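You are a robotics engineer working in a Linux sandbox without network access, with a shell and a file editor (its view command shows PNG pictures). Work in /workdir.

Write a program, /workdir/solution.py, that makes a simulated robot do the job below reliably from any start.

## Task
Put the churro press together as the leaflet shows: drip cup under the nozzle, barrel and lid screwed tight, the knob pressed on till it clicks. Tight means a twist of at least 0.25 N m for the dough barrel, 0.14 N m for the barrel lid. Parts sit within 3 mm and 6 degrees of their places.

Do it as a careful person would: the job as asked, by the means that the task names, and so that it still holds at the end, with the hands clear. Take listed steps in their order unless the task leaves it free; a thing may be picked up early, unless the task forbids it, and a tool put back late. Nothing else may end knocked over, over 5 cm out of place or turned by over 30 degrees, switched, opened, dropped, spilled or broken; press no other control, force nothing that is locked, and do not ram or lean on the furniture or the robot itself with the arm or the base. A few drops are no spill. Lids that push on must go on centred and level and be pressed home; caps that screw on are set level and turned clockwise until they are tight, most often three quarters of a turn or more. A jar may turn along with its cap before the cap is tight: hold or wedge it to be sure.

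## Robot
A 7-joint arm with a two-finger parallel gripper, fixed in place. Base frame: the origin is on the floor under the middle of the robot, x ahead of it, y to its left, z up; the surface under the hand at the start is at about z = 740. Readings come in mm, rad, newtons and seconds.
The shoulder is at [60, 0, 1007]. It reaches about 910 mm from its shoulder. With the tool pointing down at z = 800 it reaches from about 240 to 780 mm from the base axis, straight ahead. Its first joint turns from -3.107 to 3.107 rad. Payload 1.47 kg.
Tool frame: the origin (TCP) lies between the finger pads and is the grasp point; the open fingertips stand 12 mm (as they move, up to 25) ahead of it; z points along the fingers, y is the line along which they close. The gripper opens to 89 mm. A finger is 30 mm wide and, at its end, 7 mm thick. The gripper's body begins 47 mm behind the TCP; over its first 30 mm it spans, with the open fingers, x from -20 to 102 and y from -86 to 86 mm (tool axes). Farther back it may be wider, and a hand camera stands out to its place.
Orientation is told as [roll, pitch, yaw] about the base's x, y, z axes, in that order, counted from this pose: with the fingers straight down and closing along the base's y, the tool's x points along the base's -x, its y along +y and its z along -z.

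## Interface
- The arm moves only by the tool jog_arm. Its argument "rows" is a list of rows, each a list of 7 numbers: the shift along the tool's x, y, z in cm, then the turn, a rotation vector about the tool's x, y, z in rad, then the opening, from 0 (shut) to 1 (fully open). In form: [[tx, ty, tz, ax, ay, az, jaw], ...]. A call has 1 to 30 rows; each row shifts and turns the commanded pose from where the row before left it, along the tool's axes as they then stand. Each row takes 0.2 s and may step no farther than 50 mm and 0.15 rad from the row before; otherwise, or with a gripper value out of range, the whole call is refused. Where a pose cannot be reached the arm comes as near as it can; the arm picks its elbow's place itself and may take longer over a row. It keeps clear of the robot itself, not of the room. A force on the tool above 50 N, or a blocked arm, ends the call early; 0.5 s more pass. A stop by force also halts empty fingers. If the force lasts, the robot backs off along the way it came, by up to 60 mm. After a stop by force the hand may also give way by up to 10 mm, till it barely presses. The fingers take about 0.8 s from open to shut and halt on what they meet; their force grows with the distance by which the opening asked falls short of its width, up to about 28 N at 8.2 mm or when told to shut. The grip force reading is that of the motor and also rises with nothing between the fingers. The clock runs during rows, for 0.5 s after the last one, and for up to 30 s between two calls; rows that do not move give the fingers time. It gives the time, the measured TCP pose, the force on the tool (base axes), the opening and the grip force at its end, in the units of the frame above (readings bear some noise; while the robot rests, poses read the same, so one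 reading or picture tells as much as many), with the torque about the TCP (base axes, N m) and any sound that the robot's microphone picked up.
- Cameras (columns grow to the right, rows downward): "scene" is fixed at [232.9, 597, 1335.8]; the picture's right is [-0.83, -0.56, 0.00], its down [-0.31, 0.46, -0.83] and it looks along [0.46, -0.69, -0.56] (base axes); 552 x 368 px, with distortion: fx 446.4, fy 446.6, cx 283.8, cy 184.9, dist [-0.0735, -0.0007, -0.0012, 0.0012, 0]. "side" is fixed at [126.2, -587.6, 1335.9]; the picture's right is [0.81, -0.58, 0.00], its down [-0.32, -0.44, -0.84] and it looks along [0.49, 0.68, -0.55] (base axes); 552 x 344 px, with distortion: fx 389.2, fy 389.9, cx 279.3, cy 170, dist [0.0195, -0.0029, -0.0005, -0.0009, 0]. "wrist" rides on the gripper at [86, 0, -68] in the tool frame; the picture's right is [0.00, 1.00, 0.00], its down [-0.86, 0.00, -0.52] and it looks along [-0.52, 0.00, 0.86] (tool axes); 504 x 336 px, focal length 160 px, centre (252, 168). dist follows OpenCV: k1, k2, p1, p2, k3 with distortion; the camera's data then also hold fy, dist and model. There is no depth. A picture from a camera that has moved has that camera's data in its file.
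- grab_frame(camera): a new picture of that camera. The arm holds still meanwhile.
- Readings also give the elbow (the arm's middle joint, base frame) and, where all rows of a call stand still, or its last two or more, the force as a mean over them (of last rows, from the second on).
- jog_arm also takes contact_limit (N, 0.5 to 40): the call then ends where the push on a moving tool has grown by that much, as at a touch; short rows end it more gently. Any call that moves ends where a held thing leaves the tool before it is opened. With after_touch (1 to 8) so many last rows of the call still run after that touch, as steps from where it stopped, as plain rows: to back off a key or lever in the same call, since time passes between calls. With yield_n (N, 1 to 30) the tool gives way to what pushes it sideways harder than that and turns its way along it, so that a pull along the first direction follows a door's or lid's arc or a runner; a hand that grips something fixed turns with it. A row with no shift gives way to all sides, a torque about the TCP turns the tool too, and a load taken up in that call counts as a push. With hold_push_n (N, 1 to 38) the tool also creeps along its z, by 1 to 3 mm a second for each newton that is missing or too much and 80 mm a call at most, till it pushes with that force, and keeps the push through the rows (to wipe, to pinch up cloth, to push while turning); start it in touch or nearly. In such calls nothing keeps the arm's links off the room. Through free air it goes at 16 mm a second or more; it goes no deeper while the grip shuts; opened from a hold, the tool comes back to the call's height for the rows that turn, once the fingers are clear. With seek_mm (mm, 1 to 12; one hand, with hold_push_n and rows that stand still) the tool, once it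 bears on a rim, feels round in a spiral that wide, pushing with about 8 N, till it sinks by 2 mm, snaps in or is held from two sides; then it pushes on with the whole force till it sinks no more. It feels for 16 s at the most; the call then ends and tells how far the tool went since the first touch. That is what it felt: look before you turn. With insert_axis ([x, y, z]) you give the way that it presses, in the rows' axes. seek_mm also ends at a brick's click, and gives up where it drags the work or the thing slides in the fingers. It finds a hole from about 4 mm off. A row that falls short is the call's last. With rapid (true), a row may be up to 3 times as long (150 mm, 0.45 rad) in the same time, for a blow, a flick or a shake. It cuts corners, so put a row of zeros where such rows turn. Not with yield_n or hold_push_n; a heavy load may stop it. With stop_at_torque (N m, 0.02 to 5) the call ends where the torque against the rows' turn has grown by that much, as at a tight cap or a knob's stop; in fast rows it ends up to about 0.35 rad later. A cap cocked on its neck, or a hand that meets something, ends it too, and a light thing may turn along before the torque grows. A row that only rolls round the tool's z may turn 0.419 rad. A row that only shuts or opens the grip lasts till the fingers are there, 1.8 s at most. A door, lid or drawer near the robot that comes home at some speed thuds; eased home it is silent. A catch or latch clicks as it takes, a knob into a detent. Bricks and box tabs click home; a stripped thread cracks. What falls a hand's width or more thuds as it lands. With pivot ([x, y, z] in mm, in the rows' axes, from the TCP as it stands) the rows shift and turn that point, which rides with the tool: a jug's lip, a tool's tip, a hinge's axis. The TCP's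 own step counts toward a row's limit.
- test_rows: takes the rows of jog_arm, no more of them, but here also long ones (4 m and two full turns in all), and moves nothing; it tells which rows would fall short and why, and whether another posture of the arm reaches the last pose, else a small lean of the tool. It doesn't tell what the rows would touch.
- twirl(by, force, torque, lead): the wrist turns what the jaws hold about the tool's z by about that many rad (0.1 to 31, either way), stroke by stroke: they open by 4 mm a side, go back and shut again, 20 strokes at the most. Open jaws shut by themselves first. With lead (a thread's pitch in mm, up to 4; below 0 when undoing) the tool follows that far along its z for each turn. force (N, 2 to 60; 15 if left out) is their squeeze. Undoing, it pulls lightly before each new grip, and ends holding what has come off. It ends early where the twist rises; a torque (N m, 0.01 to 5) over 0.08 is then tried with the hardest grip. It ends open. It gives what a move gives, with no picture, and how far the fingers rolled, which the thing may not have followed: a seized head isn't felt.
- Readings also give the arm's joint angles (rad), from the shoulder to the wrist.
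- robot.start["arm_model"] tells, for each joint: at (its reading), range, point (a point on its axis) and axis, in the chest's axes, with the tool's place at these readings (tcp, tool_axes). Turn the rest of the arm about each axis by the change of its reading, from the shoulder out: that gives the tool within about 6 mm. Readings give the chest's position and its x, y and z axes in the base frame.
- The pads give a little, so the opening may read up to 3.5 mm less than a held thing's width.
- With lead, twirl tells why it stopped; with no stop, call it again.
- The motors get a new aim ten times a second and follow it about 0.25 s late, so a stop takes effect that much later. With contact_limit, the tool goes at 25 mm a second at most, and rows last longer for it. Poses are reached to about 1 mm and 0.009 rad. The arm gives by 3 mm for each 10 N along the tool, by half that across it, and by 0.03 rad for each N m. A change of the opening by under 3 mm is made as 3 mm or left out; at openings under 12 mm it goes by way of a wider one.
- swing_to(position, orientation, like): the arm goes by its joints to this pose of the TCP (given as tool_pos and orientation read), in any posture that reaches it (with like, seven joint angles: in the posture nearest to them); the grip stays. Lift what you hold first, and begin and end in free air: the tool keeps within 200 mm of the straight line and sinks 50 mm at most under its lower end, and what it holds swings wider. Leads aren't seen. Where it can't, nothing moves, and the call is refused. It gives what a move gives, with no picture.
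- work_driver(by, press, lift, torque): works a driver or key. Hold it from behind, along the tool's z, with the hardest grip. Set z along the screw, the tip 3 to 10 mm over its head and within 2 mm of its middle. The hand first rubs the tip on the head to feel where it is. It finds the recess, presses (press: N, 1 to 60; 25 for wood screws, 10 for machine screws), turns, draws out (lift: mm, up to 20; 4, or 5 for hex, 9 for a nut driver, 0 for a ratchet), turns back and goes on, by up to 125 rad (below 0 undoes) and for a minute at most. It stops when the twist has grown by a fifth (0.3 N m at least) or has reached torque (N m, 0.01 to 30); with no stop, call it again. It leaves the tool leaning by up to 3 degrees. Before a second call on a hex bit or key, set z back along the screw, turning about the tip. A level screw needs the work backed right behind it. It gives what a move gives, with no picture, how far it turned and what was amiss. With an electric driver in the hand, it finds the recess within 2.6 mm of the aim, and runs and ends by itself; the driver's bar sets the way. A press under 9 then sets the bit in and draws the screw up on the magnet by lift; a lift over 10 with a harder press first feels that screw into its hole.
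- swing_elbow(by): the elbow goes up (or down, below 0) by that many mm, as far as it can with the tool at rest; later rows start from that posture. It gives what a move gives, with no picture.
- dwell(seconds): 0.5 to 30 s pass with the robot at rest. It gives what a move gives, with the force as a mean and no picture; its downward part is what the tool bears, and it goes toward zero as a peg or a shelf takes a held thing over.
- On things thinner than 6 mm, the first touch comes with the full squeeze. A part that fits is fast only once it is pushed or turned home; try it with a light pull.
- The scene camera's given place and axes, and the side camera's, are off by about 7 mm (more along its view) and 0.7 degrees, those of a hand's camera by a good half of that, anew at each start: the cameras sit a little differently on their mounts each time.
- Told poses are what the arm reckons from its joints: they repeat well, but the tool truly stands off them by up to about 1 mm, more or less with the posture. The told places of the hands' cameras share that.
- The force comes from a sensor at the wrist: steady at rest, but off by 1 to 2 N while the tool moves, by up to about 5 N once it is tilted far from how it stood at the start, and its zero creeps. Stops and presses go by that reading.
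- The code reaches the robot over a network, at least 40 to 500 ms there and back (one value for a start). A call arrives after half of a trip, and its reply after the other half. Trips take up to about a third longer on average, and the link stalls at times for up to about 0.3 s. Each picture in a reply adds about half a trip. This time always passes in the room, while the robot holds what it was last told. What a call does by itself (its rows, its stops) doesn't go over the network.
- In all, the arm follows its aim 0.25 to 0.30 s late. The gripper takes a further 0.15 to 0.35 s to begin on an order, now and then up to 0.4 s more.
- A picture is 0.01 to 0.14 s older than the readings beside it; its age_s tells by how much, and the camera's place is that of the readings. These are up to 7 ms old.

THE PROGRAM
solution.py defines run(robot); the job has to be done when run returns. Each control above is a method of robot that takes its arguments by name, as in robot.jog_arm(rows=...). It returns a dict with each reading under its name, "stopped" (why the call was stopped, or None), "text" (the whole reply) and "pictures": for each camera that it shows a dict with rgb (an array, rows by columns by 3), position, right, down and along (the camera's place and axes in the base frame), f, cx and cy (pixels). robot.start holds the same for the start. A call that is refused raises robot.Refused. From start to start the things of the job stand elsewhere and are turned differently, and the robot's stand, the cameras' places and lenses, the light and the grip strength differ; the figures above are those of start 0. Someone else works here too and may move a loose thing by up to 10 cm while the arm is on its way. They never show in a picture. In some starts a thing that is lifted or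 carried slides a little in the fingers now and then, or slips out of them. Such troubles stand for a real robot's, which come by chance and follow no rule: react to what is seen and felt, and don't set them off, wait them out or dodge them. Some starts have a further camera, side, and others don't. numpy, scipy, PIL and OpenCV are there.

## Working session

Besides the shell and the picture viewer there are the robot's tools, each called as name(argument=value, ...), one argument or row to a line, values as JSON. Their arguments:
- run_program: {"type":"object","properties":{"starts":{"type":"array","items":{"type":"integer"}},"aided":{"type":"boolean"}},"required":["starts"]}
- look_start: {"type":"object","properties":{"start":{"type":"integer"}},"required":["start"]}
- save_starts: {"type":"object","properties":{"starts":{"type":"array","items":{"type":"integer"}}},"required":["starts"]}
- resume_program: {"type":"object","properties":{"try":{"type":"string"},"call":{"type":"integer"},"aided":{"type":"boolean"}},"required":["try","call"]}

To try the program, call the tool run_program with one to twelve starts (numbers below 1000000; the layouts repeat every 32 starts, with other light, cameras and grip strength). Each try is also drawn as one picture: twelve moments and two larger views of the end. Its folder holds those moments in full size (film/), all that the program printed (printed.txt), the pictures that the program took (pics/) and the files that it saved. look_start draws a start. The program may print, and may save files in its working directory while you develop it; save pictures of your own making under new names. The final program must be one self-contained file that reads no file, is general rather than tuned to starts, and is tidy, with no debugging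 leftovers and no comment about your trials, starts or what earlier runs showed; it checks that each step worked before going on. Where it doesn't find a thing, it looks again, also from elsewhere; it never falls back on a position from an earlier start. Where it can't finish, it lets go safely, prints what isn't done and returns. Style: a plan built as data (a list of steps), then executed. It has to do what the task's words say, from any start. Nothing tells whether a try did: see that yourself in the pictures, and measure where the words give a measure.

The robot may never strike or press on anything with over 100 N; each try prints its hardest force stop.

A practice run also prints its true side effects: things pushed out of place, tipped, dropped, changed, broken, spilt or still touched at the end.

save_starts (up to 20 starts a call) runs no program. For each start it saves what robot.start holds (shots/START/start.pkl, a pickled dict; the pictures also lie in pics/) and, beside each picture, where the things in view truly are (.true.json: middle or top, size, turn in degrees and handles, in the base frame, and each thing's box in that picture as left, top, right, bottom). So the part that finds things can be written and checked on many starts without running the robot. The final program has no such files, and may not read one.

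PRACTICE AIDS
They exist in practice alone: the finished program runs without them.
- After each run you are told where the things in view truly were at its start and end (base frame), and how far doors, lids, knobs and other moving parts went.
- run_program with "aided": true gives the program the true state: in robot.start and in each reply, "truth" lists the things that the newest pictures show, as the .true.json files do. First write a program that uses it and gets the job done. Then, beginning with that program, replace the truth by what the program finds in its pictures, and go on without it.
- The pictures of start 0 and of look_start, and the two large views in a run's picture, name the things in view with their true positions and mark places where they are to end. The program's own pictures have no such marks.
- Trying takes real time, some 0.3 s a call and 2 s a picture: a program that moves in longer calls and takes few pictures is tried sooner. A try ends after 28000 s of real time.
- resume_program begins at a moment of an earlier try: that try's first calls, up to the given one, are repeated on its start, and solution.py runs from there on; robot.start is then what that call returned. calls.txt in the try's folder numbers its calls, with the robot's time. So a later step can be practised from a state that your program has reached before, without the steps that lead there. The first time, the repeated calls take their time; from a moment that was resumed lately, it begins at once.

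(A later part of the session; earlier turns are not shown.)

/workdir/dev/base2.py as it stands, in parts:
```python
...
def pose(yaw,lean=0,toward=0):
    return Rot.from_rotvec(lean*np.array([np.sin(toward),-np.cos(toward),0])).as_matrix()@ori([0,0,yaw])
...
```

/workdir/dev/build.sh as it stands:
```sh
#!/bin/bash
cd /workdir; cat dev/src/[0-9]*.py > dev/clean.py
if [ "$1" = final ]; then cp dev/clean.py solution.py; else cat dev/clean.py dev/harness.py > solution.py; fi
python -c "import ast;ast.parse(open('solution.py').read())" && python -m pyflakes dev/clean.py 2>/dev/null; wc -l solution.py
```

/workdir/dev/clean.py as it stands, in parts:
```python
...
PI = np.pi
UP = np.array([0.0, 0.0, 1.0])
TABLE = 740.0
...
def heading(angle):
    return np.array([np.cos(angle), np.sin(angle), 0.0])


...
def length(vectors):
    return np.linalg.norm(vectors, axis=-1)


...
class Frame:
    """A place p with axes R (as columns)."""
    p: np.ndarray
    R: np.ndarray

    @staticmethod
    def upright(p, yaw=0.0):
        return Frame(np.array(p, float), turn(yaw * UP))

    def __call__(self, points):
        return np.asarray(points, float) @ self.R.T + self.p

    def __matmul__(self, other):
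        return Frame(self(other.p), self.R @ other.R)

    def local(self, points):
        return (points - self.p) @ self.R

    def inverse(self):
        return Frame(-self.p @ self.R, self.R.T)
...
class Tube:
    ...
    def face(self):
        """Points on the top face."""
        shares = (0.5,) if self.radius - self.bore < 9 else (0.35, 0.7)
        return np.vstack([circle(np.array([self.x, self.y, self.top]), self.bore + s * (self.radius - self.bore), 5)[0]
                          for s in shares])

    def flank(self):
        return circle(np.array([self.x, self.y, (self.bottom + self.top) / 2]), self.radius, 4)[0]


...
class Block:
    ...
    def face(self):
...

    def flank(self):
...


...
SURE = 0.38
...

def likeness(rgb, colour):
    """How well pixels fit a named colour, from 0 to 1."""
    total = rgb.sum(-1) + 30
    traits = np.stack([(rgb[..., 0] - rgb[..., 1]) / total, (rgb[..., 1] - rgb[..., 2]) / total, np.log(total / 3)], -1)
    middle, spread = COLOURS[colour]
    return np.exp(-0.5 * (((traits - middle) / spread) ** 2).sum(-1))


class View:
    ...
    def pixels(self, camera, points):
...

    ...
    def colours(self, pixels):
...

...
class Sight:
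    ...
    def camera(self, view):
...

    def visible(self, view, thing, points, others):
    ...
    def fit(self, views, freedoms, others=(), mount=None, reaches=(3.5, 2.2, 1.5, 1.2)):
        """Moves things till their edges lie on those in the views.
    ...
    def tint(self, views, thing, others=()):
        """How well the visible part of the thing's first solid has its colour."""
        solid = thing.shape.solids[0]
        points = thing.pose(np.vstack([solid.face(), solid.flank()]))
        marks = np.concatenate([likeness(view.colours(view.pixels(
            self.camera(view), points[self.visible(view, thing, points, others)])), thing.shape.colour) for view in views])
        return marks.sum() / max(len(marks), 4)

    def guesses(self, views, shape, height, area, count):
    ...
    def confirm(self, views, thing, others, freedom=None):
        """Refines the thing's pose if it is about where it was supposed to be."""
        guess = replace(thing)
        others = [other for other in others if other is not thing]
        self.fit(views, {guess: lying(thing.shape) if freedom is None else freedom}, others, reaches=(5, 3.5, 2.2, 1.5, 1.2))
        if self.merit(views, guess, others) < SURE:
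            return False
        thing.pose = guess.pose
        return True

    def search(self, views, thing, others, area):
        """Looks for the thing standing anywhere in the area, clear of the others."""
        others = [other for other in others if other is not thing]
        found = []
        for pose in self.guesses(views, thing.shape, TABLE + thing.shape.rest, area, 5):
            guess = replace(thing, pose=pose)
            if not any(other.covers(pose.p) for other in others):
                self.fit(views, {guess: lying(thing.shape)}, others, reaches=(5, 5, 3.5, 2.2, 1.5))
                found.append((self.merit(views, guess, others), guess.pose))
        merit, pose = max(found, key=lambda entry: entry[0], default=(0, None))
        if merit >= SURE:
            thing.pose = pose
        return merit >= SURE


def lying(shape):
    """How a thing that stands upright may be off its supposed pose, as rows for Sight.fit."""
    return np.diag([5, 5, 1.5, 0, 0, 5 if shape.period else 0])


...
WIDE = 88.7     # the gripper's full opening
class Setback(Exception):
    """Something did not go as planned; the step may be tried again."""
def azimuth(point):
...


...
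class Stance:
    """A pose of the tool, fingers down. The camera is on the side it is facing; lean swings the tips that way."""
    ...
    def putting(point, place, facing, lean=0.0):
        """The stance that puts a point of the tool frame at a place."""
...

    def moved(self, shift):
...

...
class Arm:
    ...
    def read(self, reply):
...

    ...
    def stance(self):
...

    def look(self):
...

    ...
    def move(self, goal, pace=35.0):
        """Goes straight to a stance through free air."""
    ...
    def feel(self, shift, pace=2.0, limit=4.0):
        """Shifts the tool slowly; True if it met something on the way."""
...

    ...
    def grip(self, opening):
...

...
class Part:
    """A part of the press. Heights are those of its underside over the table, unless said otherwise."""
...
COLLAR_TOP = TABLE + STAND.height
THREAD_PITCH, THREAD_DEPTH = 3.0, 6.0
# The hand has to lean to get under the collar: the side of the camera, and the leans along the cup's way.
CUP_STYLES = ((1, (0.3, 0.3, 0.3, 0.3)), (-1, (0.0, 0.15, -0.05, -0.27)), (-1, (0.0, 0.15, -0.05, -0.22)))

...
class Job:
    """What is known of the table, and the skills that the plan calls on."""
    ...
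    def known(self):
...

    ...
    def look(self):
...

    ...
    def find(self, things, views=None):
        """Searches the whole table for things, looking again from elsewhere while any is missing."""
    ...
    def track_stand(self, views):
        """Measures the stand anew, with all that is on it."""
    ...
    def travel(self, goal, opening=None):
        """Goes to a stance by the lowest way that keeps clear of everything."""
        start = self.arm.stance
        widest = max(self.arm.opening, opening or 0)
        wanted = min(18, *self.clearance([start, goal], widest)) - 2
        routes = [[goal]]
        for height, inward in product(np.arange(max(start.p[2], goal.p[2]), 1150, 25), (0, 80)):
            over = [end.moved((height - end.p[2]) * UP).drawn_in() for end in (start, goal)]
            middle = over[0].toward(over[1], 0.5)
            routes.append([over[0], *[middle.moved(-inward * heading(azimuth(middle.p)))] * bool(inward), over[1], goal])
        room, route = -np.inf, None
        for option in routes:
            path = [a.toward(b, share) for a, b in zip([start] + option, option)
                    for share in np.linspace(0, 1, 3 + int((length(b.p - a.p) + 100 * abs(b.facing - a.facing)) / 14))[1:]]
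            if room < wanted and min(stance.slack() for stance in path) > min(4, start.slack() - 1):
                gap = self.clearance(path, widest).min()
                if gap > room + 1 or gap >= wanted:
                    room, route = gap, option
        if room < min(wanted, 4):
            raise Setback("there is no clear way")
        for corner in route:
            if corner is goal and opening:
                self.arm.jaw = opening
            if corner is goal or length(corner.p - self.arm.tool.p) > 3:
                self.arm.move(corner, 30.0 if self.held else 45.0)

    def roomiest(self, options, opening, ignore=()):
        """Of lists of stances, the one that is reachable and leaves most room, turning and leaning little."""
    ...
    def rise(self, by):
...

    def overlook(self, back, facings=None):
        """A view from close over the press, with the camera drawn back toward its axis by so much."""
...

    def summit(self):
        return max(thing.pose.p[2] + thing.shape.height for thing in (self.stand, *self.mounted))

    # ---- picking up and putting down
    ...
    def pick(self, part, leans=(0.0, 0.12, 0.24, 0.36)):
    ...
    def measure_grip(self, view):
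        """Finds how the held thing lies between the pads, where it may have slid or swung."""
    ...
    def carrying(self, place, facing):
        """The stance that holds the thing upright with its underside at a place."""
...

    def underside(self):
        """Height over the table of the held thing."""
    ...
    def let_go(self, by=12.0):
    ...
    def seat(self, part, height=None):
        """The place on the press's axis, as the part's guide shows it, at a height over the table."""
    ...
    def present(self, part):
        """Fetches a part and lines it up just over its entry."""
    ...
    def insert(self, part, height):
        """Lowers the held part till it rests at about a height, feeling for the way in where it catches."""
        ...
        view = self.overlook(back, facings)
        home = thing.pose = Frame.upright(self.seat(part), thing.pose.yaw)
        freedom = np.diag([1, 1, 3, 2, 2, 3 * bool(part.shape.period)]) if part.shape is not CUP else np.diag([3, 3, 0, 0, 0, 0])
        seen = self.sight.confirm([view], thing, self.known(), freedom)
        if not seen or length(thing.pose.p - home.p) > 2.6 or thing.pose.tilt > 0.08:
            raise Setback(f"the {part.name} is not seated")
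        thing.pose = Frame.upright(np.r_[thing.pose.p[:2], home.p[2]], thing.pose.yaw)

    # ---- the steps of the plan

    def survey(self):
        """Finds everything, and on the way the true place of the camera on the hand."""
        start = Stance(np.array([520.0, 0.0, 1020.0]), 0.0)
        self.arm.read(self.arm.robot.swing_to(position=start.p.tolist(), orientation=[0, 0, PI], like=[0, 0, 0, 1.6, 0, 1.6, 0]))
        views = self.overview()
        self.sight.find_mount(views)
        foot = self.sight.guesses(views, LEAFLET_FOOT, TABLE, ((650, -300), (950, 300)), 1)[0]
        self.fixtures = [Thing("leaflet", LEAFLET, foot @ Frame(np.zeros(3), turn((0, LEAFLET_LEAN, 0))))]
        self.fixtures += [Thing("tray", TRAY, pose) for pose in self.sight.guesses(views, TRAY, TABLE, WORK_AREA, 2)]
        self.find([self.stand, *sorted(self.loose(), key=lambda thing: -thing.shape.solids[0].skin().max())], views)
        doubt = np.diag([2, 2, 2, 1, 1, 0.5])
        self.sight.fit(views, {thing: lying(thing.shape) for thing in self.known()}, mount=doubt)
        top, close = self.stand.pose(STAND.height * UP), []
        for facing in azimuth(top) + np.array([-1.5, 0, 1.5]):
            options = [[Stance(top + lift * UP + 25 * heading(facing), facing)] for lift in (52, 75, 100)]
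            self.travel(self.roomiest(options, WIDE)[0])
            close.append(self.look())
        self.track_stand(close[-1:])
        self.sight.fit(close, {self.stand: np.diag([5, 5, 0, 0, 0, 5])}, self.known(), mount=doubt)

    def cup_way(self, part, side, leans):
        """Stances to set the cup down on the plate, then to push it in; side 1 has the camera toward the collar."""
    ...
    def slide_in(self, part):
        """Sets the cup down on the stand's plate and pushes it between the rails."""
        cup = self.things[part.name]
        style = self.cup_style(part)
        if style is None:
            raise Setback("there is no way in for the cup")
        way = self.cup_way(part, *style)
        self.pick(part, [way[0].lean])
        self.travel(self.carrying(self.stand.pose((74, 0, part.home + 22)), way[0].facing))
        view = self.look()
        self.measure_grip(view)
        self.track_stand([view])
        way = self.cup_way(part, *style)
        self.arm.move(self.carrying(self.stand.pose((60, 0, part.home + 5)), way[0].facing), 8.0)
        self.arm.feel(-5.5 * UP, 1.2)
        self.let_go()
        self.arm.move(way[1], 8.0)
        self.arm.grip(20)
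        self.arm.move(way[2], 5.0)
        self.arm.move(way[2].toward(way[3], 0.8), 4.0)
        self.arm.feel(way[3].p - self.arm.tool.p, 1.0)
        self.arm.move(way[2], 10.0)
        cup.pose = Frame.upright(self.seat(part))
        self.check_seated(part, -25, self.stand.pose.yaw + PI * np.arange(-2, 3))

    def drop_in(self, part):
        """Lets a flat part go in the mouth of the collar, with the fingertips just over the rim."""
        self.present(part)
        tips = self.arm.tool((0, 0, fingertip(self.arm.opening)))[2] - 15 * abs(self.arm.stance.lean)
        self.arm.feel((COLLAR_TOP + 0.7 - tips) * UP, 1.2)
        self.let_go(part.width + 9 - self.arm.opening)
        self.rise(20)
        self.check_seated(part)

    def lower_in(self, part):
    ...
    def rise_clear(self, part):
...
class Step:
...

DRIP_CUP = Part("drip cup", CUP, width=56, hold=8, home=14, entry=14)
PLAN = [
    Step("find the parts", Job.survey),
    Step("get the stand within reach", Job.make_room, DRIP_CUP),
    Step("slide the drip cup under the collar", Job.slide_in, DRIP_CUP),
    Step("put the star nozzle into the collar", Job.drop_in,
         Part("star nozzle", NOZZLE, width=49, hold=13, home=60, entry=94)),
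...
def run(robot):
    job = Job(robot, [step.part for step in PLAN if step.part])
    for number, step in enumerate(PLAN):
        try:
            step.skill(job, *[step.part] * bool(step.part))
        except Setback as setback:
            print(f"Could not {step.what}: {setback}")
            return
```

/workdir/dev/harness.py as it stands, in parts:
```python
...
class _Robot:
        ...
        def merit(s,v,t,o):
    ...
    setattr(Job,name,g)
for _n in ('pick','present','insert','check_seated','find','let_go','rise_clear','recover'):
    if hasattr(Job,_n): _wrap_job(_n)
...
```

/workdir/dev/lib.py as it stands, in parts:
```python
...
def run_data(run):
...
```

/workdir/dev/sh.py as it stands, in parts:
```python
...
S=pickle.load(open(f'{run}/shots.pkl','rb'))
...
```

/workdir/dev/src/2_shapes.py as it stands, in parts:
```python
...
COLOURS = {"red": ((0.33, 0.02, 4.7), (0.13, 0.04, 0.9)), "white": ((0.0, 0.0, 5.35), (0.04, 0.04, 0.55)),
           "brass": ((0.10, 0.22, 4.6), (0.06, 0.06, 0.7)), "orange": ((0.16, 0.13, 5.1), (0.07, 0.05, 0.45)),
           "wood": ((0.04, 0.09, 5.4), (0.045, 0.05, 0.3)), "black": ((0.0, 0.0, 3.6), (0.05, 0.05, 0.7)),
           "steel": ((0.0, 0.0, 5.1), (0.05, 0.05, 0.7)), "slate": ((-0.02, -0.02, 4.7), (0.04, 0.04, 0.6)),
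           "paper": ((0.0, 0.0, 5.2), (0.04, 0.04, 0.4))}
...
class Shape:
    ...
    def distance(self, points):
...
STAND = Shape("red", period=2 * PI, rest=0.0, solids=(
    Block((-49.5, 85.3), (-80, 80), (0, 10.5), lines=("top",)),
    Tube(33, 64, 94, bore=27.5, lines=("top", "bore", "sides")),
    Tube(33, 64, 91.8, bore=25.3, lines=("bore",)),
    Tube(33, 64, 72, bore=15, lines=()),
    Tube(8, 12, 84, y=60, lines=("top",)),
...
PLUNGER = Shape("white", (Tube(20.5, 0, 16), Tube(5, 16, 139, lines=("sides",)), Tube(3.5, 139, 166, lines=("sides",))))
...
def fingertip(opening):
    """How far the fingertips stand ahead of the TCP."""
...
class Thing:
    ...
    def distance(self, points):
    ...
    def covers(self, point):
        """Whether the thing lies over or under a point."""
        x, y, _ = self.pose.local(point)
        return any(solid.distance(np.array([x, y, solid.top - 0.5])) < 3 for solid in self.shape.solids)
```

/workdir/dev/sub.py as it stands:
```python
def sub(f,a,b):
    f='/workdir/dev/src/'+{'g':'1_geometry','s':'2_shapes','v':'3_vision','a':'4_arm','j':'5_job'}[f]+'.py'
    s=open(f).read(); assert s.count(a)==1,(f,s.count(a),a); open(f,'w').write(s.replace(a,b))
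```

View /workdir/dev/a.png

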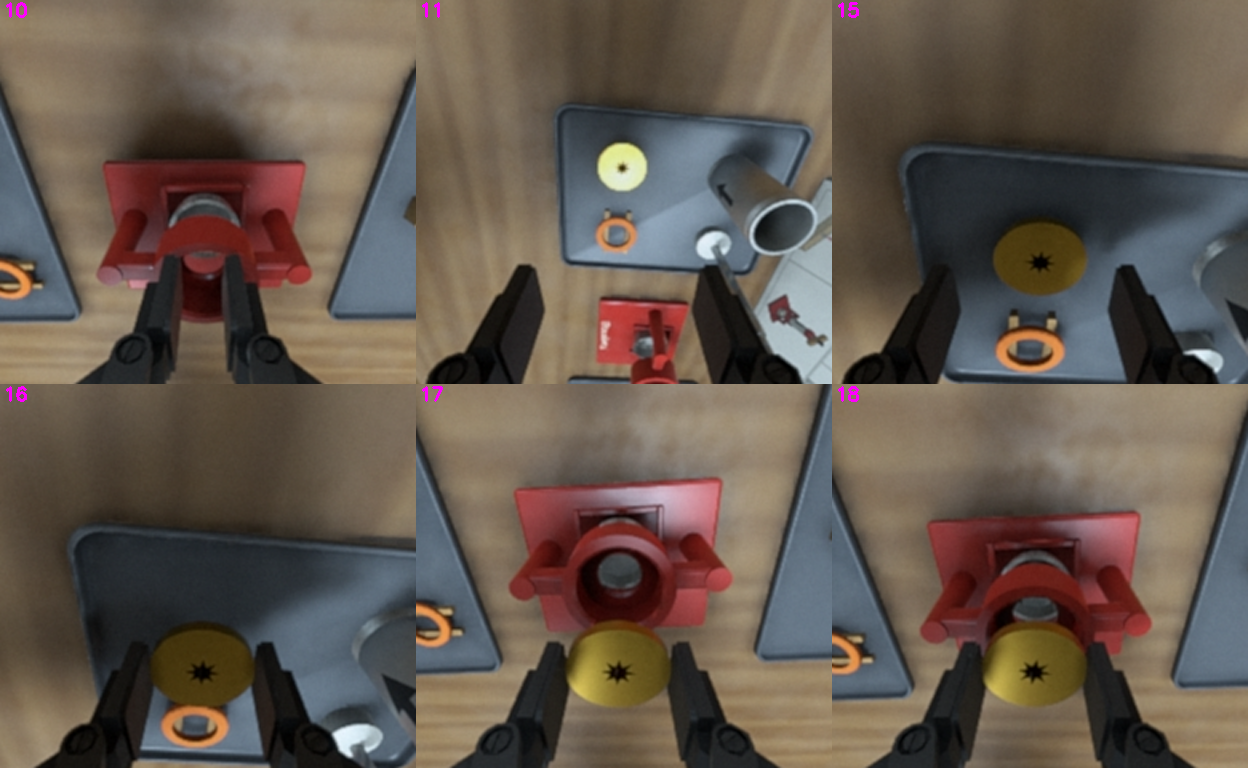

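```bash
cd /workdir; python - <<'E'
exec(open('dev/sub.py').read())
# glare
sub('v','''    middle, spread = COLOURS[colour]
    return np.exp(-0.5 * (((traits - middle) / spread) ** 2).sum(-1))''','''    middle, spread = COLOURS[colour]
    glare = 0.35 * (rgb.max(-1) > 235)
    return np.maximum(np.exp(-0.5 * (((traits - middle) / spread) ** 2).sum(-1)), glare)''')
# confirm/search return merit
sub('v','''        """Refines the thing's pose if it is about where it was supposed to be."""''','''        """Refines the thing's pose if it is about where it was supposed to be; gives its merit, else 0."""''')
sub('v','''        if self.merit(views, guess, others) < SURE:
            return False
        thing.pose = guess.pose
        return True
''','''        merit = self.merit(views, guess, others)
        if merit < SURE:
            return 0.0
        thing.pose = guess.pose
        return merit
''')
sub('v','''            if not any(other.covers(pose.p) for other in others):
                self.fit(views, {guess: lying(thing.shape)}, others, reaches=(5, 5, 3.5, 2.2, 1.5))''','''            if not any(other.covers(pose.p) for other in others):
                self.fit(views, {guess: lying(thing.shape, 5)}, others, reaches=(5, 5, 3.5, 2.2, 1.5))''')
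sub('v','''def lying(shape):''','''def lying(shape, heights=1.5):''')
sub('v','np.diag([5, 5, 1.5, 0, 0, 5 if shape.period else 0])','np.diag([5, 5, heights, 0, 0, 5 if shape.period else 0])')
sub('s','''        """Whether the thing lies over or under a point."""
        x, y, _ = self.pose.local(point)
        return any(solid.distance(np.array([x, y, solid.top - 0.5])) < 3 for solid in self.shape.solids)''','''        """Whether the thing lies over or under a point; the stand's plate is left out, as things may lie on it."""
        x, y, _ = self.pose.local(point)
        solids = self.shape.solids[self.shape is STAND:]
        return any(solid.distance(np.array([x, y, solid.top - 0.5])) < 3 for solid in solids)''')
# travel: the empty hand goes over everything
sub('j','''        routes = [[goal]]
        for height, inward in product(np.arange(max(start.p[2], goal.p[2]), 1150, 25), (0, 80)):''','''        lowest, routes = max(start.p[2], goal.p[2]), [[goal]]
        if not self.held and length((goal.p - start.p)[:2]) > 70:
            lowest = max(lowest, self.top_of(self.known()) + 40, TABLE + PLUNGER.height + 40)
            routes *= bool(min(start.p[2], goal.p[2]) > lowest - 5)
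        for height, inward in product(np.arange(lowest, 1150, 25), (0, 80)):''')
sub('j','''    def summit(self):
        return max(thing.pose.p[2] + thing.shape.height for thing in (self.stand, *self.mounted))
''','''    @staticmethod
    def top_of(things):
        return max((thing.pose.p[2] + thing.shape.height for thing in things), default=TABLE)

    def summit(self):
        return self.top_of([self.stand, *self.mounted])
''')
sub('j','''        top, close = self.stand.pose(STAND.height * UP), []
        for facing in azimuth(top) + np.array([-1.5, 0, 1.5]):
            options = [[Stance(top + lift * UP + 25 * heading(facing), facing)] for lift in (52, 75, 100)]
            self.travel(self.roomiest(options, WIDE)[0])
            close.append(self.look())
        self.track_stand(close[-1:])
        self.sight.fit(close, {self.stand: np.diag([5, 5, 0, 0, 0, 5])}, self.known(), mount=doubt)
''','''
    def measure_stand(self):
        """Measures the stand from three sides, which also places the camera more exactly."""
        top, views = self.stand.pose(STAND.height * UP), []
        for facing in azimuth(top) + np.array([-1.5, 0, 1.5]):
            options = [[Stance(top + lift * UP + 25 * heading(facing), facing)] for lift in (52, 75, 100)]
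            self.travel(self.roomiest(options, WIDE)[0])
            views.append(self.look())
            self.track_stand(views[-1:])
            if length(self.stand.pose(STAND.height * UP) - top) > 8:
                raise Setback("the stand has moved")
        self.sight.fit(views, {self.stand: lying(STAND, 0)}, self.known(), mount=MOUNT_DOUBT)
''')
sub('j','''        doubt = np.diag([2, 2, 2, 1, 1, 0.5])
        self.sight.fit(views, {thing: lying(thing.shape) for thing in self.known()}, mount=doubt)''','''        self.sight.fit(views, {thing: lying(thing.shape) for thing in self.known()}, mount=MOUNT_DOUBT)''')
sub('j','''THREAD_PITCH, THREAD_DEPTH = 3.0, 6.0
''','''THREAD_PITCH, THREAD_DEPTH = 3.0, 6.0
MOUNT_DOUBT = np.diag([2, 2, 2, 1, 1, 0.5])
''')
sub('j','''    Step("find the parts", Job.survey),
''','''    Step("find the parts", Job.survey),
    Step("measure the stand", Job.measure_stand),
''')
sub('j','''        self.pick(part, [way[0].lean])
        self.travel(self.carrying(self.stand.pose((74, 0, part.home + 22)), way[0].facing))
''','''        if not self.held:
            self.pick(part, [way[0].lean])
        self.travel(self.carrying(self.stand.pose((74, 0, STAND.height + 10)), way[0].facing))
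        self.track_stand([self.look()])
        way = self.cup_way(part, *style)
        self.travel(self.carrying(self.stand.pose((74, 0, part.home + 22)), way[0].facing))
''')
sub('j','''        self.present(part)
        tips = self.arm.tool((0, 0, fingertip(self.arm.opening)))[2] - 15 * abs(self.arm.stance.lean)
        self.arm.feel((COLLAR_TOP + 0.7 - tips) * UP, 1.2)
        self.let_go(part.width + 9 - self.arm.opening)
        self.rise(20)
''','''        if not self.on_press(part):
            self.present(part)
            tips = self.arm.tool((0, 0, fingertip(self.arm.opening)))[2] - 15 * abs(self.arm.stance.lean)
            self.arm.feel((COLLAR_TOP + 0.7 - tips) * UP, 1.2)
            self.let_go(part.width + 9 - self.arm.opening)
            self.rise(20)
''')
sub('j','''        self.present(part)
        self.insert(part, part.home)
        self.let_go(18)
        self.rise_clear(part)
''','''        if not self.on_press(part):
            self.present(part)
            self.insert(part, part.home)
            self.let_go(18)
            self.rise_clear(part)
''')
sub('j','''        self.present(part)
        self.insert(part, part.home + THREAD_DEPTH)
        tips = self.seat(part, self.underside() + part.hold)
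        level = Stance.putting((0, 0, fingertip(part.width)), tips, self.arm.stance.facing)
        self.let_go()
        self.arm.move(level, 5.0)
''','''        if not self.on_press(part):
            self.present(part)
            self.insert(part, part.home + THREAD_DEPTH)
            self.let_go()
        tips = self.seat(part, self.things[part.name].pose.p[2] - TABLE + part.hold)
        level = Stance.putting((0, 0, fingertip(part.width)), tips, self.arm.stance.facing)
        if self.on_press(part):
            self.travel(level.moved(30 * UP), part.width + 14)
        self.arm.move(level, 5.0)
''')
sub('j','''        self.present(part)
        self.insert(part, part.home + 2)
        self.let_go(16)
        self.rise_clear(part)
''','''        if not self.on_press(part):
            self.present(part)
            self.insert(part, part.home + 2)
            self.let_go(16)
            self.rise_clear(part)
''')
sub('j','''    # ---- the steps of the plan
''','''    def on_press(self, part):
        return self.things[part.name] in self.mounted

    # ---- after a setback

    def recover(self, part):
        """Gets the hand clear and finds out where the part is now."""
        if self.held:
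            try:
                self.measure_grip(self.look())
            except Setback:
                self.held = None
        if not self.held:
            self.arm.grip(max(self.arm.opening, part.width if part else 0) + 10)
        self.rise(40)
        if part and not self.held:
            self.locate(part)

    def locate(self, part):
        """Looks for a part on the press, then on the table."""
        thing = self.things[part.name]
        if thing not in self.mounted:
            self.mounted.append(thing)
        yaw = self.stand.pose.yaw + PI / 2 if thing.pose is None else thing.pose.yaw
        thing.pose = Frame.upright(self.seat(part, part.entry), yaw)
        view = self.overlook(35)
        rated = []
        for height in np.arange(part.home, part.entry + 1, 6):
            thing.pose = Frame.upright(self.seat(part, height), yaw)
            rated.append((self.sight.confirm([view], thing, self.known(), np.diag([2, 2, 3, 4, 4, 4])), thing.pose))
        merit, thing.pose = max(rated, key=lambda entry: entry[0])
        if not merit:
            self.mounted.remove(thing)
            thing.pose = None
            self.find([thing])

    # ---- the steps of the plan
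''')
sub('j','''    for number, step in enumerate(PLAN):
        try:
            step.skill(job, *[step.part] * bool(step.part))
        except Setback as setback:
            print(f"Could not {step.what}: {setback}")
            return
''','''    for number, step in enumerate(PLAN):
        for attempt in range(TRIES):
            try:
                if attempt:
                    job.recover(step.part)
                step.skill(job, *[step.part] * bool(step.part))
                break
            except (Setback, robot.Refused) as setback:
                print(f"While trying to {step.what}: {setback}")
        else:
            print("Not done: " + "; ".join(left.what for left in PLAN[number:]))
            return
''')
sub('j','''DRIP_CUP = Part(''','''TRIES = 3
DRIP_CUP = Part(''')
E
sed -i "s/'rise_clear','recover')/'rise_clear','recover','locate')/" dev/harness.py
sed -i "s/f\"== {name} {a\[0\].name if a and hasattr(a\[0\],'name') else ''}\"/f\"== {name} {getattr(a[0],'name','') if a else ''}\"/" dev/harness.py
dev/build.sh
```

```text
1324 solution.py
```

run_program(
  starts=[1],
  aided=true,
)

```text
start 1: the program ran to its end; ended at 284 s after 163 calls; force stops 0; side effects: none; picture: runs/016_start1/film.png
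truly, at the start (base frame, mm): press stand middle [635.0, -30.0, 787.0], turned -90.0 degrees; drip cup middle [570.0, -225.0, 753.0], turned -90.0 degrees; star nozzle middle [585.0, 255.0, 753.0], turned -90.0 degrees; sealing ring middle [585.0, 168.0, 755.0], turned -90.0 degrees; plunger middle [705.0, 165.0, 827.0], turned -90.0 degrees; cross handle middle [660.0, -270.0, 753.0], turned -90.0 degrees; dough barrel middle [705.0, 250.0, 799.0], turned -90.0 degrees; barrel lid middle [570.0, -312.0, 753.0], turned -90.0 degrees; top knob middle [727.0, -270.0, 756.0], turned -90.0 degrees; grey spares tray middle [645.0, -270.0, 746.0], turned -90.0 degrees
truly, at the end (base frame, mm): press stand middle [635.0, -30.0, 787.0], turned -90.0 degrees; drip cup middle [653.0, -29.0, 763.0], turned -100.0 degrees; star nozzle middle [654.0, -30.0, 809.0], turned 172.0 degrees; sealing ring middle [585.0, 168.0, 755.0], turned -90.0 degrees; plunger middle [705.0, 165.0, 827.0], turned -90.0 degrees; cross handle middle [660.0, -270.0, 753.0], turned -90.0 degrees; dough barrel middle [705.0, 250.0, 799.0], turned -90.0 degrees; barrel lid middle [570.0, -312.0, 753.0], turned -90.0 degrees; top knob middle [727.0, -270.0, 756.0], turned -90.0 degrees; grey parts tray middle [645.0, 210.0, 746.0], turned -90.0 degrees; churro press leaflet middle [905.0, 43.0, 873.0], turned -91.0 degrees
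While trying to lay the sealing ring on the nozzle: the sealing ring does not stay where it was seen
While trying to lay the sealing ring on the nozzle: the sealing ring does not stay where it was seen
While trying to lay the sealing ring on the nozzle: the sealing ring does not stay where it was seen
Not done: lay the sealing ring on the nozzle; screw the dough barrel tight; put the plunger into the barrel; screw the barrel lid tight; put the cross handle on the rod; press the top knob on till it clicks; take the hand away
calls 163 pics 50 cpu 45
```

```bash
cd /workdir; cut -c1-170 runs/016_start1/log.txt | sed -n '/present star/,/recover/p' | sed -n '18,75p'
```

```text
#55 jog_1  t107.5 [585.3, 256.4, 780.6] [0.002, 0.007, -1.493] F[0.12, 0.01, 0.05] o48.8 g28.0  
#56 jog_3  t109.0 [585.6, 256.7, 805.5] [-0.005, 0.004, -1.49] F[0.0, 0.2, -1.8] o48.8 g27.5  
#57 PIC 14
     confirm star nozzle ok 0.68/0.56 [585.2 255.2 768.9] y0.1 tilt1.4 d[ 0.5 -1.5 -0.8] err[-0.8  0.4 -0.1] true[586.0, 255.0, 778.0] y-90 tilt0
#58 jog_4  t111.4 [584.7, 256.6, 895.8] [0.003, 0.005, -1.492] F[0.0, 0.2, -1.6] o48.8 g27.6  
#59 jog_15  t115.5 [633.3, -28.5, 896.9] [0.007, 0.023, 3.093] F[0.0, -0.3, -1.4] o48.8 g27.9  
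#60 jog_1  t116.6 [633.2, -28.8, 896.6] [-0.007, 0.026, 3.093] F[-0.2, 0.0, -1.5] o48.8 g27.5  
#61 PIC 15
     confirm star nozzle ok 0.66/0.59 [633.  -28.2 859.5] y-97.2 tilt0.5 d[ 0.4 -0.1  0.2] err[-0.   0.7 -0.5] true[633.0, -29.0, 869.0] y173 tilt1
     confirm stand ok 0.62/0.34 [653.7 -29.4 740.2] y-179.9 tilt0.0 d[ 0.1 -0.   0.2] err[0.7 0.6 0.2] true[635.0, -30.0, 787.0] y-90 tilt0
#62 jog_3  t118.9 [653.2, -29.6, 877.2] [0.005, 0.023, 3.093] F[-0.1, 0.1, -1.5] o48.8 g27.3  
#63 PIC 16
     confirm star nozzle ok 0.70/0.60 [654.1 -29.2 841.3] y-97.2 tilt0.9 d[ 1.1 -0.1  0.8] err[0.9 0.9 0.3] true[653.0, -30.0, 850.0] y173 tilt1
#64 jog_2  t120.8 [653.6, -30.4, 872.9] [0.004, 0.01, 3.093] F[-0.1, 0.1, -1.4] o48.8 g27.4  
#65 jog_2  t122.1 [654.0, -28.6, 873.9] [0.004, 0.01, 3.093] F[-0.1, 0.1, -1.5] o48.8 g28.2  
#66 jog_2  t123.4 [652.9, -29.2, 873.1] [0.004, 0.01, 3.093] F[0.0, 0.2, -1.8] o48.8 g28.2  
#67 jog_2  t124.7 [654.3, -29.6, 872.5] [0.004, 0.01, 3.093] F[-0.1, -0.1, -1.7] o48.8 g27.9  
#68 jog_2  t126.0 [654.3, -29.7, 873.1] [0.004, 0.01, 3.093] F[-0.1, 0.0, -1.5] o48.8 g27.0  
#69 jog_13 {'contact_limit': 4.0} t129.5 [654.1, -29.3, 857.6] [0.002, 0.01, 3.093] F[-0.3, -0.1, -1.6] o48.8 g27.9  
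== let_go 
#70 jog_1  t131.0 [653.9, -29.4, 857.8] [-0.005, 0.005, 3.093] F[-0.18, -0.08, -0.55] o58.0 g0.0  
#71 jog_2  t132.3 [653.9, -29.5, 877.9] [0.004, 0.01, 3.094] F[-0.1, 0.0, -0.2] o58.0 g0.0  
== check_seated star nozzle
#72 jog_1  t133.5 [618.5, -27.0, 875.8] [0.0, 0.0, 3.094] F[-0.3, -0.1, -0.2] o58.0 g0.0  
#73 PIC 17
     confirm stand ok 0.73/0.36 [653.4 -29.  739.8] y-179.8 tilt0.0 d[-0.3  0.4 -0.2] err[ 0.4  1.  -0.2] true[635.0, -30.0, 787.0] y-90 tilt0
     confirm star nozzle ok 0.55/0.42 [653.9 -29.1 799.6] y-97.2 tilt0.1 d[ 0.5 -0.1 -0.4] err[-0.1  0.9 -0.4] true[654.0, -30.0, 809.0] y172 tilt0
== present sealing ring
== pick sealing ring
#74 jog_2  t136.7 [618.1, -27.4, 950.4] [0.0, -0.001, 3.093] F[0.1, -0.2, -0.4] o58.0 g0.0  
#75 jog_10  t139.7 [587.0, 167.7, 951.0] [-0.002, -0.002, -2.039] F[0.1, -0.1, -0.1] o58.0 g0.1  
#76 jog_1  t141.4 [584.6, 166.1, 945.1] [0.004, 0.005, -2.032] F[-0.1, 0.2, -0.1] o71.2 g0.0  
#77 PIC 18
     confirm sealing ring ok 0.80/0.49 [584.9 167.9 751.3] y0.0 tilt0.0 d[-0.6  0.9 -0.1] err[-0.1 -0.1 -0.7] true[585.0, 168.0, 755.0] y-90 tilt0
     confirm plunger ok 0.75/0.58 [705.2 165.8 744. ] y0.0 tilt0.0 d[-0.8  1.  -0.3] err[0.2 0.8 0. ] true[705.0, 165.0, 827.0] y-90 tilt0
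#78 jog_4  t145.4 [584.2, 168.1, 794.3] [0.0, 0.0, -2.032] F[-0.1, -0.1, -0.3] o71.2 g0.2  
#79 PIC 19
     confirm sealing ring FAILED 0.62/0.13 [584.9 167.9 751.3] y0.0 tilt0.0 d[0. 0. 0.] err[-0.1 -0.1 -0.7] true[585.0, 168.0, 755.0] y-90 tilt0
#80 jog_6  t148.1 [584.5, 166.9, 865.2] [0.0, 0.0, -2.032] F[-0.3, 0.0, -0.4] o71.2 g0.1  
#81 jog_2  t150.7 [585.3, 167.6, 944.3] [0.0, 0.0, -2.032] F[-0.1, -0.4, -0.5] o71.2 g0.1  
#82 PIC 20
     confirm sealing ring ok 0.81/0.54 [584.8 167.4 750.8] y0.0 tilt0.0 d[-0.1 -0.5 -0.4] err[-0.2 -0.6 -1.2] true[585.0, 168.0, 755.0] y-90 tilt0
     confirm plunger ok 0.73/0.63 [705.3 165.2 743.8] y0.0 tilt0.0 d[ 0.1 -0.5 -0.2] err[ 0.3  0.2 -0.2] true[705.0, 165.0, 827.0] y-90 tilt0
#83 jog_4  t154.4 [584.1, 167.4, 794.4] [0.0, 0.0, -2.032] F[-0.2, 0.1, -0.3] o71.2 g0.1  
#84 PIC 21
     confirm sealing ring FAILED 0.56/0.11 [584.8 167.4 750.8] y0.0 tilt0.0 d[0. 0. 0.] err[-0.2 -0.6 -1.2] true[585.0, 168.0, 755.0] y-90 tilt0
#85 jog_6  t157.1 [584.0, 167.4, 864.2] [0.0, 0.0, -2.032] F[-0.1, -0.2, -0.2] o71.2 g0.1  
#86 jog_2  t159.2 [585.1, 166.9, 945.8] [0.002, 0.0, -2.032] F[-0.2, -0.3, -0.3] o71.2 g0.0  
#87 PIC 22
     confirm sealing ring ok 0.80/0.51 [584.7 167.6 750.6] y0.0 tilt0.0 d[-0.1  0.2 -0.2] err[-0.3 -0.4 -1.4] true[585.0, 168.0, 755.0] y-90 tilt0
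     confirm plunger ok 0.69/0.60 [705.5 165.3 743.8] y0.0 tilt0.0 d[ 0.1  0.1 -0.1] err[ 0.5  0.3 -0.2] true[705.0, 165.0, 827.0] y-90 tilt0
#88 jog_4  t162.4 [584.3, 167.8, 793.6] [0.0, 0.0, -2.032] F[-0.6, 0.3, 0.0] o71.2 g0.1  
#89 PIC 23
     confirm sealing ring FAILED 0.60/0.09 [584.7 167.6 750.6] y0.0 tilt0.0 d[0. 0. 0.] err[-0.3 -0.4 -1.4] true[585.0, 168.0, 755.0] y-90 tilt0
#90 jog_6  t165.1 [584.0, 167.0, 863.6] [0.0, 0.0, -2.032] F[0.0, 0.0, -0.2] o71.2 g0.0  
#91 jog_2  t167.2 [584.7, 167.7, 945.3] [0.0, 0.0, -2.032] F[-0.1, -0.2, -0.3] o71.2 g0.1  
#92 PIC 24
     confirm sealing ring ok 0.80/0.48 [584.6 167.2 750.1] y0.0 tilt0.0 d[-0.1 -0.3 -0.5] err[-0.4 -0.8 -1.9] true[585.0, 168.0, 755.0] y-90 tilt0
```

```bash
cd /workdir; cat > dev/col.py <<'E'
exec(open('/workdir/dev/lib.py').read())
def traits(f):
    t=f['T'][f['name']]; S=f['S']; v=f['views'][-1]; solid=t.shape.solids[0]
    pts=t.pose(np.vstack([solid.face(),solid.flank()])); pts=pts[S.visible(v,t,pts,list(f['T'].values()))]
    rgb=v.colours(v.pixels(S.camera(v),pts)); total=rgb.sum(-1)+30
    return np.stack([(rgb[...,0]-rgb[...,1])/total,(rgb[...,1]-rgb[...,2])/total,np.log(total/3)],-1)
if __name__=='__main__':
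  for run in sys.argv[2:]:
    V,F=run_data(run)
    for f in F:
        if f['kind']=='confirm' and sys.argv[1] in f['name']:
            x=traits(f)
            if len(x): print(run,f['k'],f['name'],f['ok'] and 1,len(x),*np.percentile(x,[20,50,80],axis=0).T)
E
python dev/col.py ring 016_start1 | head -5;python dev/col.py cup 016_start1 | head -8; python dev/col.py nozzle 016_start1 015_start1| head -12; python dev/sh.py 016 "[17,18,19]" 3 1.6 "(122,30,382,270)"
```

```text
016_start1 12 sealing ring 1 44 [0.11 0.13 0.15] [0.06 0.09 0.1 ] [4.77 5.04 5.12]
016_start1 18 sealing ring 1 43 [0.14 0.17 0.19] [0.09 0.11 0.12] [4.52 4.7  4.9 ]
016_start1 19 sealing ring 0.0 42 [0.2  0.22 0.23] [0.13 0.15 0.16] [4.19 4.32 4.43]
016_start1 20 sealing ring 1 43 [0.15 0.17 0.19] [0.09 0.11 0.12] [4.59 4.77 4.96]
016_start1 21 sealing ring 0.0 42 [0.2  0.22 0.23] [0.13 0.15 0.16] [4.21 4.26 4.35]
016_start1 6 drip cup 1 49 [-0.03 -0.03 -0.02] [-0.02 -0.01 -0.01] [4.9  5.18 5.28]
016_start1 7 drip cup 1 48 [-0.04 -0.03 -0.02] [-0.03 -0.01 -0.  ] [4.79 4.91 5.48]
016_start1 8 drip cup 1 48 [-0.04 -0.03 -0.02] [-0.03 -0.01 -0.  ] [4.19 4.59 5.28]
016_start1 10 drip cup 1 48 [-0.03 -0.02  0.05] [-0.02 -0.01 -0.  ] [4.17 4.84 5.43]
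016_start1 11 drip cup 1 36 [-0.01  0.05  0.11] [-0.01 -0.   -0.  ] [4.08 4.34 4.72]
016_start1 12 star nozzle 1 58 [-0.    0.01  0.03] [0.16 0.17 0.2 ] [5.   5.28 5.36]
016_start1 13 star nozzle 1 58 [0.06 0.1  0.1 ] [0.17 0.24 0.24] [3.84 4.18 4.22]
016_start1 14 star nozzle 1 57 [0.09 0.1  0.1 ] [0.19 0.24 0.24] [3.73 4.06 4.11]
016_start1 15 star nozzle 1 57 [0.05 0.07 0.1 ] [0.2  0.22 0.23] [4.17 4.36 4.65]
016_start1 16 star nozzle 1 57 [0.06 0.07 0.16] [0.2  0.22 0.23] [4.12 4.42 4.73]
016_start1 17 star nozzle 1 41 [0.03 0.1  0.17] [0.21 0.22 0.23] [3.82 4.09 5.28]
015_start1 11 star nozzle False 58 [-0.01 -0.01 -0.01] [0.06 0.1  0.13] [4.87 5.37 5.43]
015_start1 15 star nozzle 1 58 [0.05 0.09 0.1 ] [0.18 0.24 0.24] [3.65 4.1  4.13]
015_start1 16 star nozzle 1 57 [0.07 0.1  0.1 ] [0.2  0.24 0.24] [3.7  4.01 4.07]
015_start1 17 star nozzle 1 57 [0.05 0.07 0.1 ] [0.2  0.22 0.23] [4.25 4.42 4.74]
015_start1 18 star nozzle 1 56 [0.06 0.07 0.16] [0.21 0.22 0.23] [4.13 4.4  4.7 ]
```

View /workdir/dev/a.png

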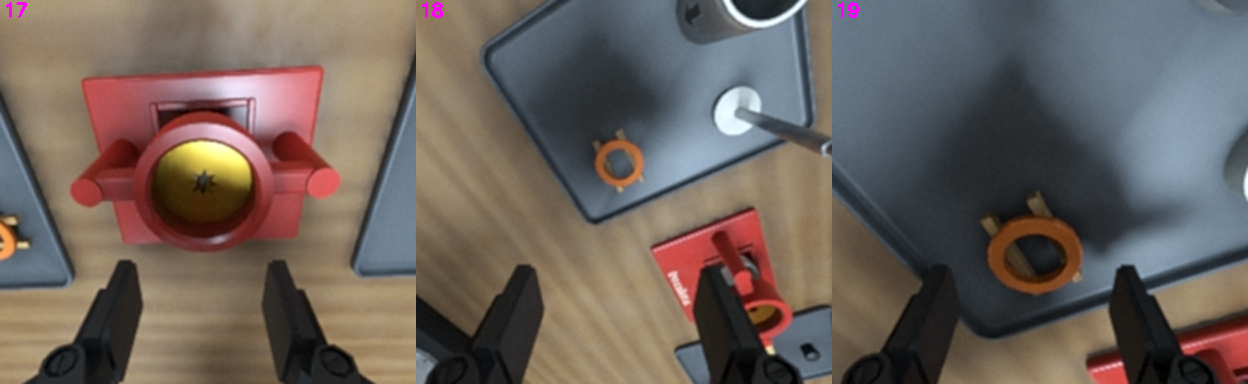

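```bash
cd /workdir; python - <<'E'
exec(open('dev/sub.py').read())
sub('v','''        """How well the visible part of the thing's first solid has its colour."""
        solid = thing.shape.solids[0]
        points = thing.pose(np.vstack([solid.face(), solid.flank()]))
        marks = np.concatenate([likeness(view.colours(view.pixels(
            self.camera(view), points[self.visible(view, thing, points, others)])), thing.shape.colour) for view in views])
        return marks.sum() / max(len(marks), 4)
''','''        """How well the visible part of the thing's first solid has its colour, in the light or in the hand's shade."""
        solid, marks = thing.shape.solids[0], []
        points = thing.pose(np.vstack([solid.face(), solid.flank()]))
        for view in views:
            rgb = view.colours(view.pixels(self.camera(view), points[self.visible(view, thing, points, others)]))
            shade = 2.0 if length(thing.pose.p - view.tool.p) < 150 else 1.0
            marks.extend(np.maximum(likeness(rgb, thing.shape.colour), likeness(rgb, thing.shape.colour, shade)))
        return sum(marks) / max(len(marks), 4)
''')
sub('v','def likeness(rgb, colour):','def likeness(rgb, colour, shade=1.0):')
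sub('v','''    traits = np.stack([(rgb[..., 0] - rgb[..., 1]) / total, (rgb[..., 1] - rgb[..., 2]) / total, np.log(total / 3)], -1)''','''    red, green, blue = np.moveaxis(rgb, -1, 0)
    traits = np.stack([(red - green) / total, (green - blue) / total, np.log(shade * total / 3)], -1)''')
E
dev/build.sh; grep -n "grab\|PIC" runs/016_start1/calls.txt | head -3
```

```text
1327 solution.py
4:4 7.5 s grab_frame
6:6 10.0 s grab_frame
8:8 12.5 s grab_frame
```

run_program(
  starts=[1],
  aided=true,
)

```text
start 1: the program ran to its end; ended at 224 s after 132 calls; force stops 0; side effects: none; picture: runs/017_start1/film.png
truly, at the start (base frame, mm): press stand middle [635.0, -30.0, 787.0], turned -90.0 degrees; drip cup middle [570.0, -225.0, 753.0], turned -90.0 degrees; star nozzle middle [585.0, 255.0, 753.0], turned -90.0 degrees; sealing ring middle [585.0, 168.0, 755.0], turned -90.0 degrees; plunger middle [705.0, 165.0, 827.0], turned -90.0 degrees; cross handle middle [660.0, -270.0, 753.0], turned -90.0 degrees; dough barrel middle [705.0, 250.0, 799.0], turned -90.0 degrees; barrel lid middle [570.0, -312.0, 753.0], turned -90.0 degrees; top knob middle [727.0, -270.0, 756.0], turned -90.0 degrees; grey spares tray middle [645.0, -270.0, 746.0], turned -90.0 degrees
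truly, at the end (base frame, mm): press stand middle [635.0, -30.0, 787.0], turned -90.0 degrees; drip cup middle [653.0, -30.0, 763.0], turned -101.0 degrees; star nozzle middle [653.0, -30.0, 809.0], turned 171.0 degrees; sealing ring middle [586.0, 168.0, 755.0], turned -90.0 degrees; plunger middle [705.0, 165.0, 827.0], turned -90.0 degrees; cross handle middle [660.0, -270.0, 753.0], turned -90.0 degrees; dough barrel middle [705.0, 250.0, 799.0], turned -90.0 degrees; barrel lid middle [570.0, -312.0, 753.0], turned -90.0 degrees; top knob middle [727.0, -270.0, 756.0], turned -90.0 degrees; grey parts tray middle [645.0, 210.0, 746.0], turned -90.0 degrees; churro press leaflet middle [905.0, 43.0, 873.0], turned -91.0 degrees; grey spares tray middle [645.0, -270.0, 746.0], turned -90.0 degrees
While trying to lay the sealing ring on the nozzle: the sealing ring is not in the fingers as it should be
While trying to lay the sealing ring on the nozzle: the sealing ring is not in the fingers as it should be
While trying to lay the sealing ring on the nozzle: the sealing ring is not in the fingers as it should be
Not done: lay the sealing ring on the nozzle; screw the dough barrel tight; put the plunger into the barrel; screw the barrel lid tight; put the cross handle on the rod; press the top knob on till it clicks; take the hand away
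calls 132 pics 37 cpu 23
```

```bash
cd /workdir; cut -c1-170 runs/017_start1/log.txt | sed -n '/present sealing/,/locate/p' | sed -n '6,24p'; python dev/sh.py 017 "[19,20]" 2 3 "(152,110,352,250)"
```

```text
#74 PIC 18
     confirm sealing ring ok 0.79/0.46 [584.5 167.7 751.2] y0.0 tilt0.0 d[-0.9  0.3 -0.5] err[-0.5 -0.3 -0.8] true[585.0, 168.0, 755.0] y-90 tilt0
     confirm plunger ok 0.74/0.57 [705.2 165.3 743.9] y0.0 tilt0.0 d[-0.6  0.4 -0.3] err[ 0.2  0.3 -0.1] true[705.0, 165.0, 827.0] y-90 tilt0
#75 jog_4  t140.5 [583.9, 167.9, 794.6] [0.0, 0.0, -2.028] F[-0.1, -0.3, 0.2] o71.2 g0.1  
#76 PIC 19
     confirm sealing ring ok 0.63/0.50 [584.5 168.2 750.7] y0.0 tilt0.0 d[ 0.   0.5 -0.5] err[-0.5  0.2 -1.3] true[585.0, 168.0, 755.0] y-90 tilt0
#77 jog_5 {'contact_limit': 5.0} t143.0 [584.1, 167.8, 776.8] [0.0, 0.0, -2.028] F[-0.1, 0.1, 0.0] o71.2 g0.0  
#78 jog_2  t144.3 [583.8, 167.9, 775.8] [0.0, 0.0, -2.028] F[-0.4, -0.1, -0.1] o71.2 g0.0  
#79 jog_1  t146.0 [583.9, 167.9, 776.0] [0.0, 0.002, -2.028] F[-0.17, 0.04, 0.13] o43.5 g1.3  
#80 jog_3  t147.5 [583.8, 168.0, 800.8] [0.0, 0.002, -2.028] F[-0.3, 0.0, -0.2] o44.1 g0.5  
#81 PIC 20
     confirm sealing ring FAILED 0.20/0.18 [584.9 168.8 775.2] y0.0 tilt0.1 d[0. 0. 0.] err[-0.1  0.9 23.2] true[585.0, 168.0, 755.0] y-90 tilt0
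!!!! SETBACK the sealing ring is not in the fingers as it should be
== recover sealing ring
#82 PIC 21
     confirm sealing ring FAILED 0.23/0.18 [584.9 168.7 774.9] y0.0 tilt0.1 d[0. 0. 0.] err[-0.1  0.7 22.9] true[585.0, 168.0, 755.0] y-90 tilt0
!!!! SETBACK the sealing ring is not in the fingers as it should be
#83 jog_1  t150.2 [583.9, 168.0, 800.6] [0.0, 0.0, -2.028] F[-0.21, -0.02, -0.14] o59.3 g0.0  
#84 jog_4  t151.9 [583.6, 167.7, 840.8] [0.0, 0.002, -2.028] F[-0.4, 0.0, -0.2] o59.3 g0.1  
```

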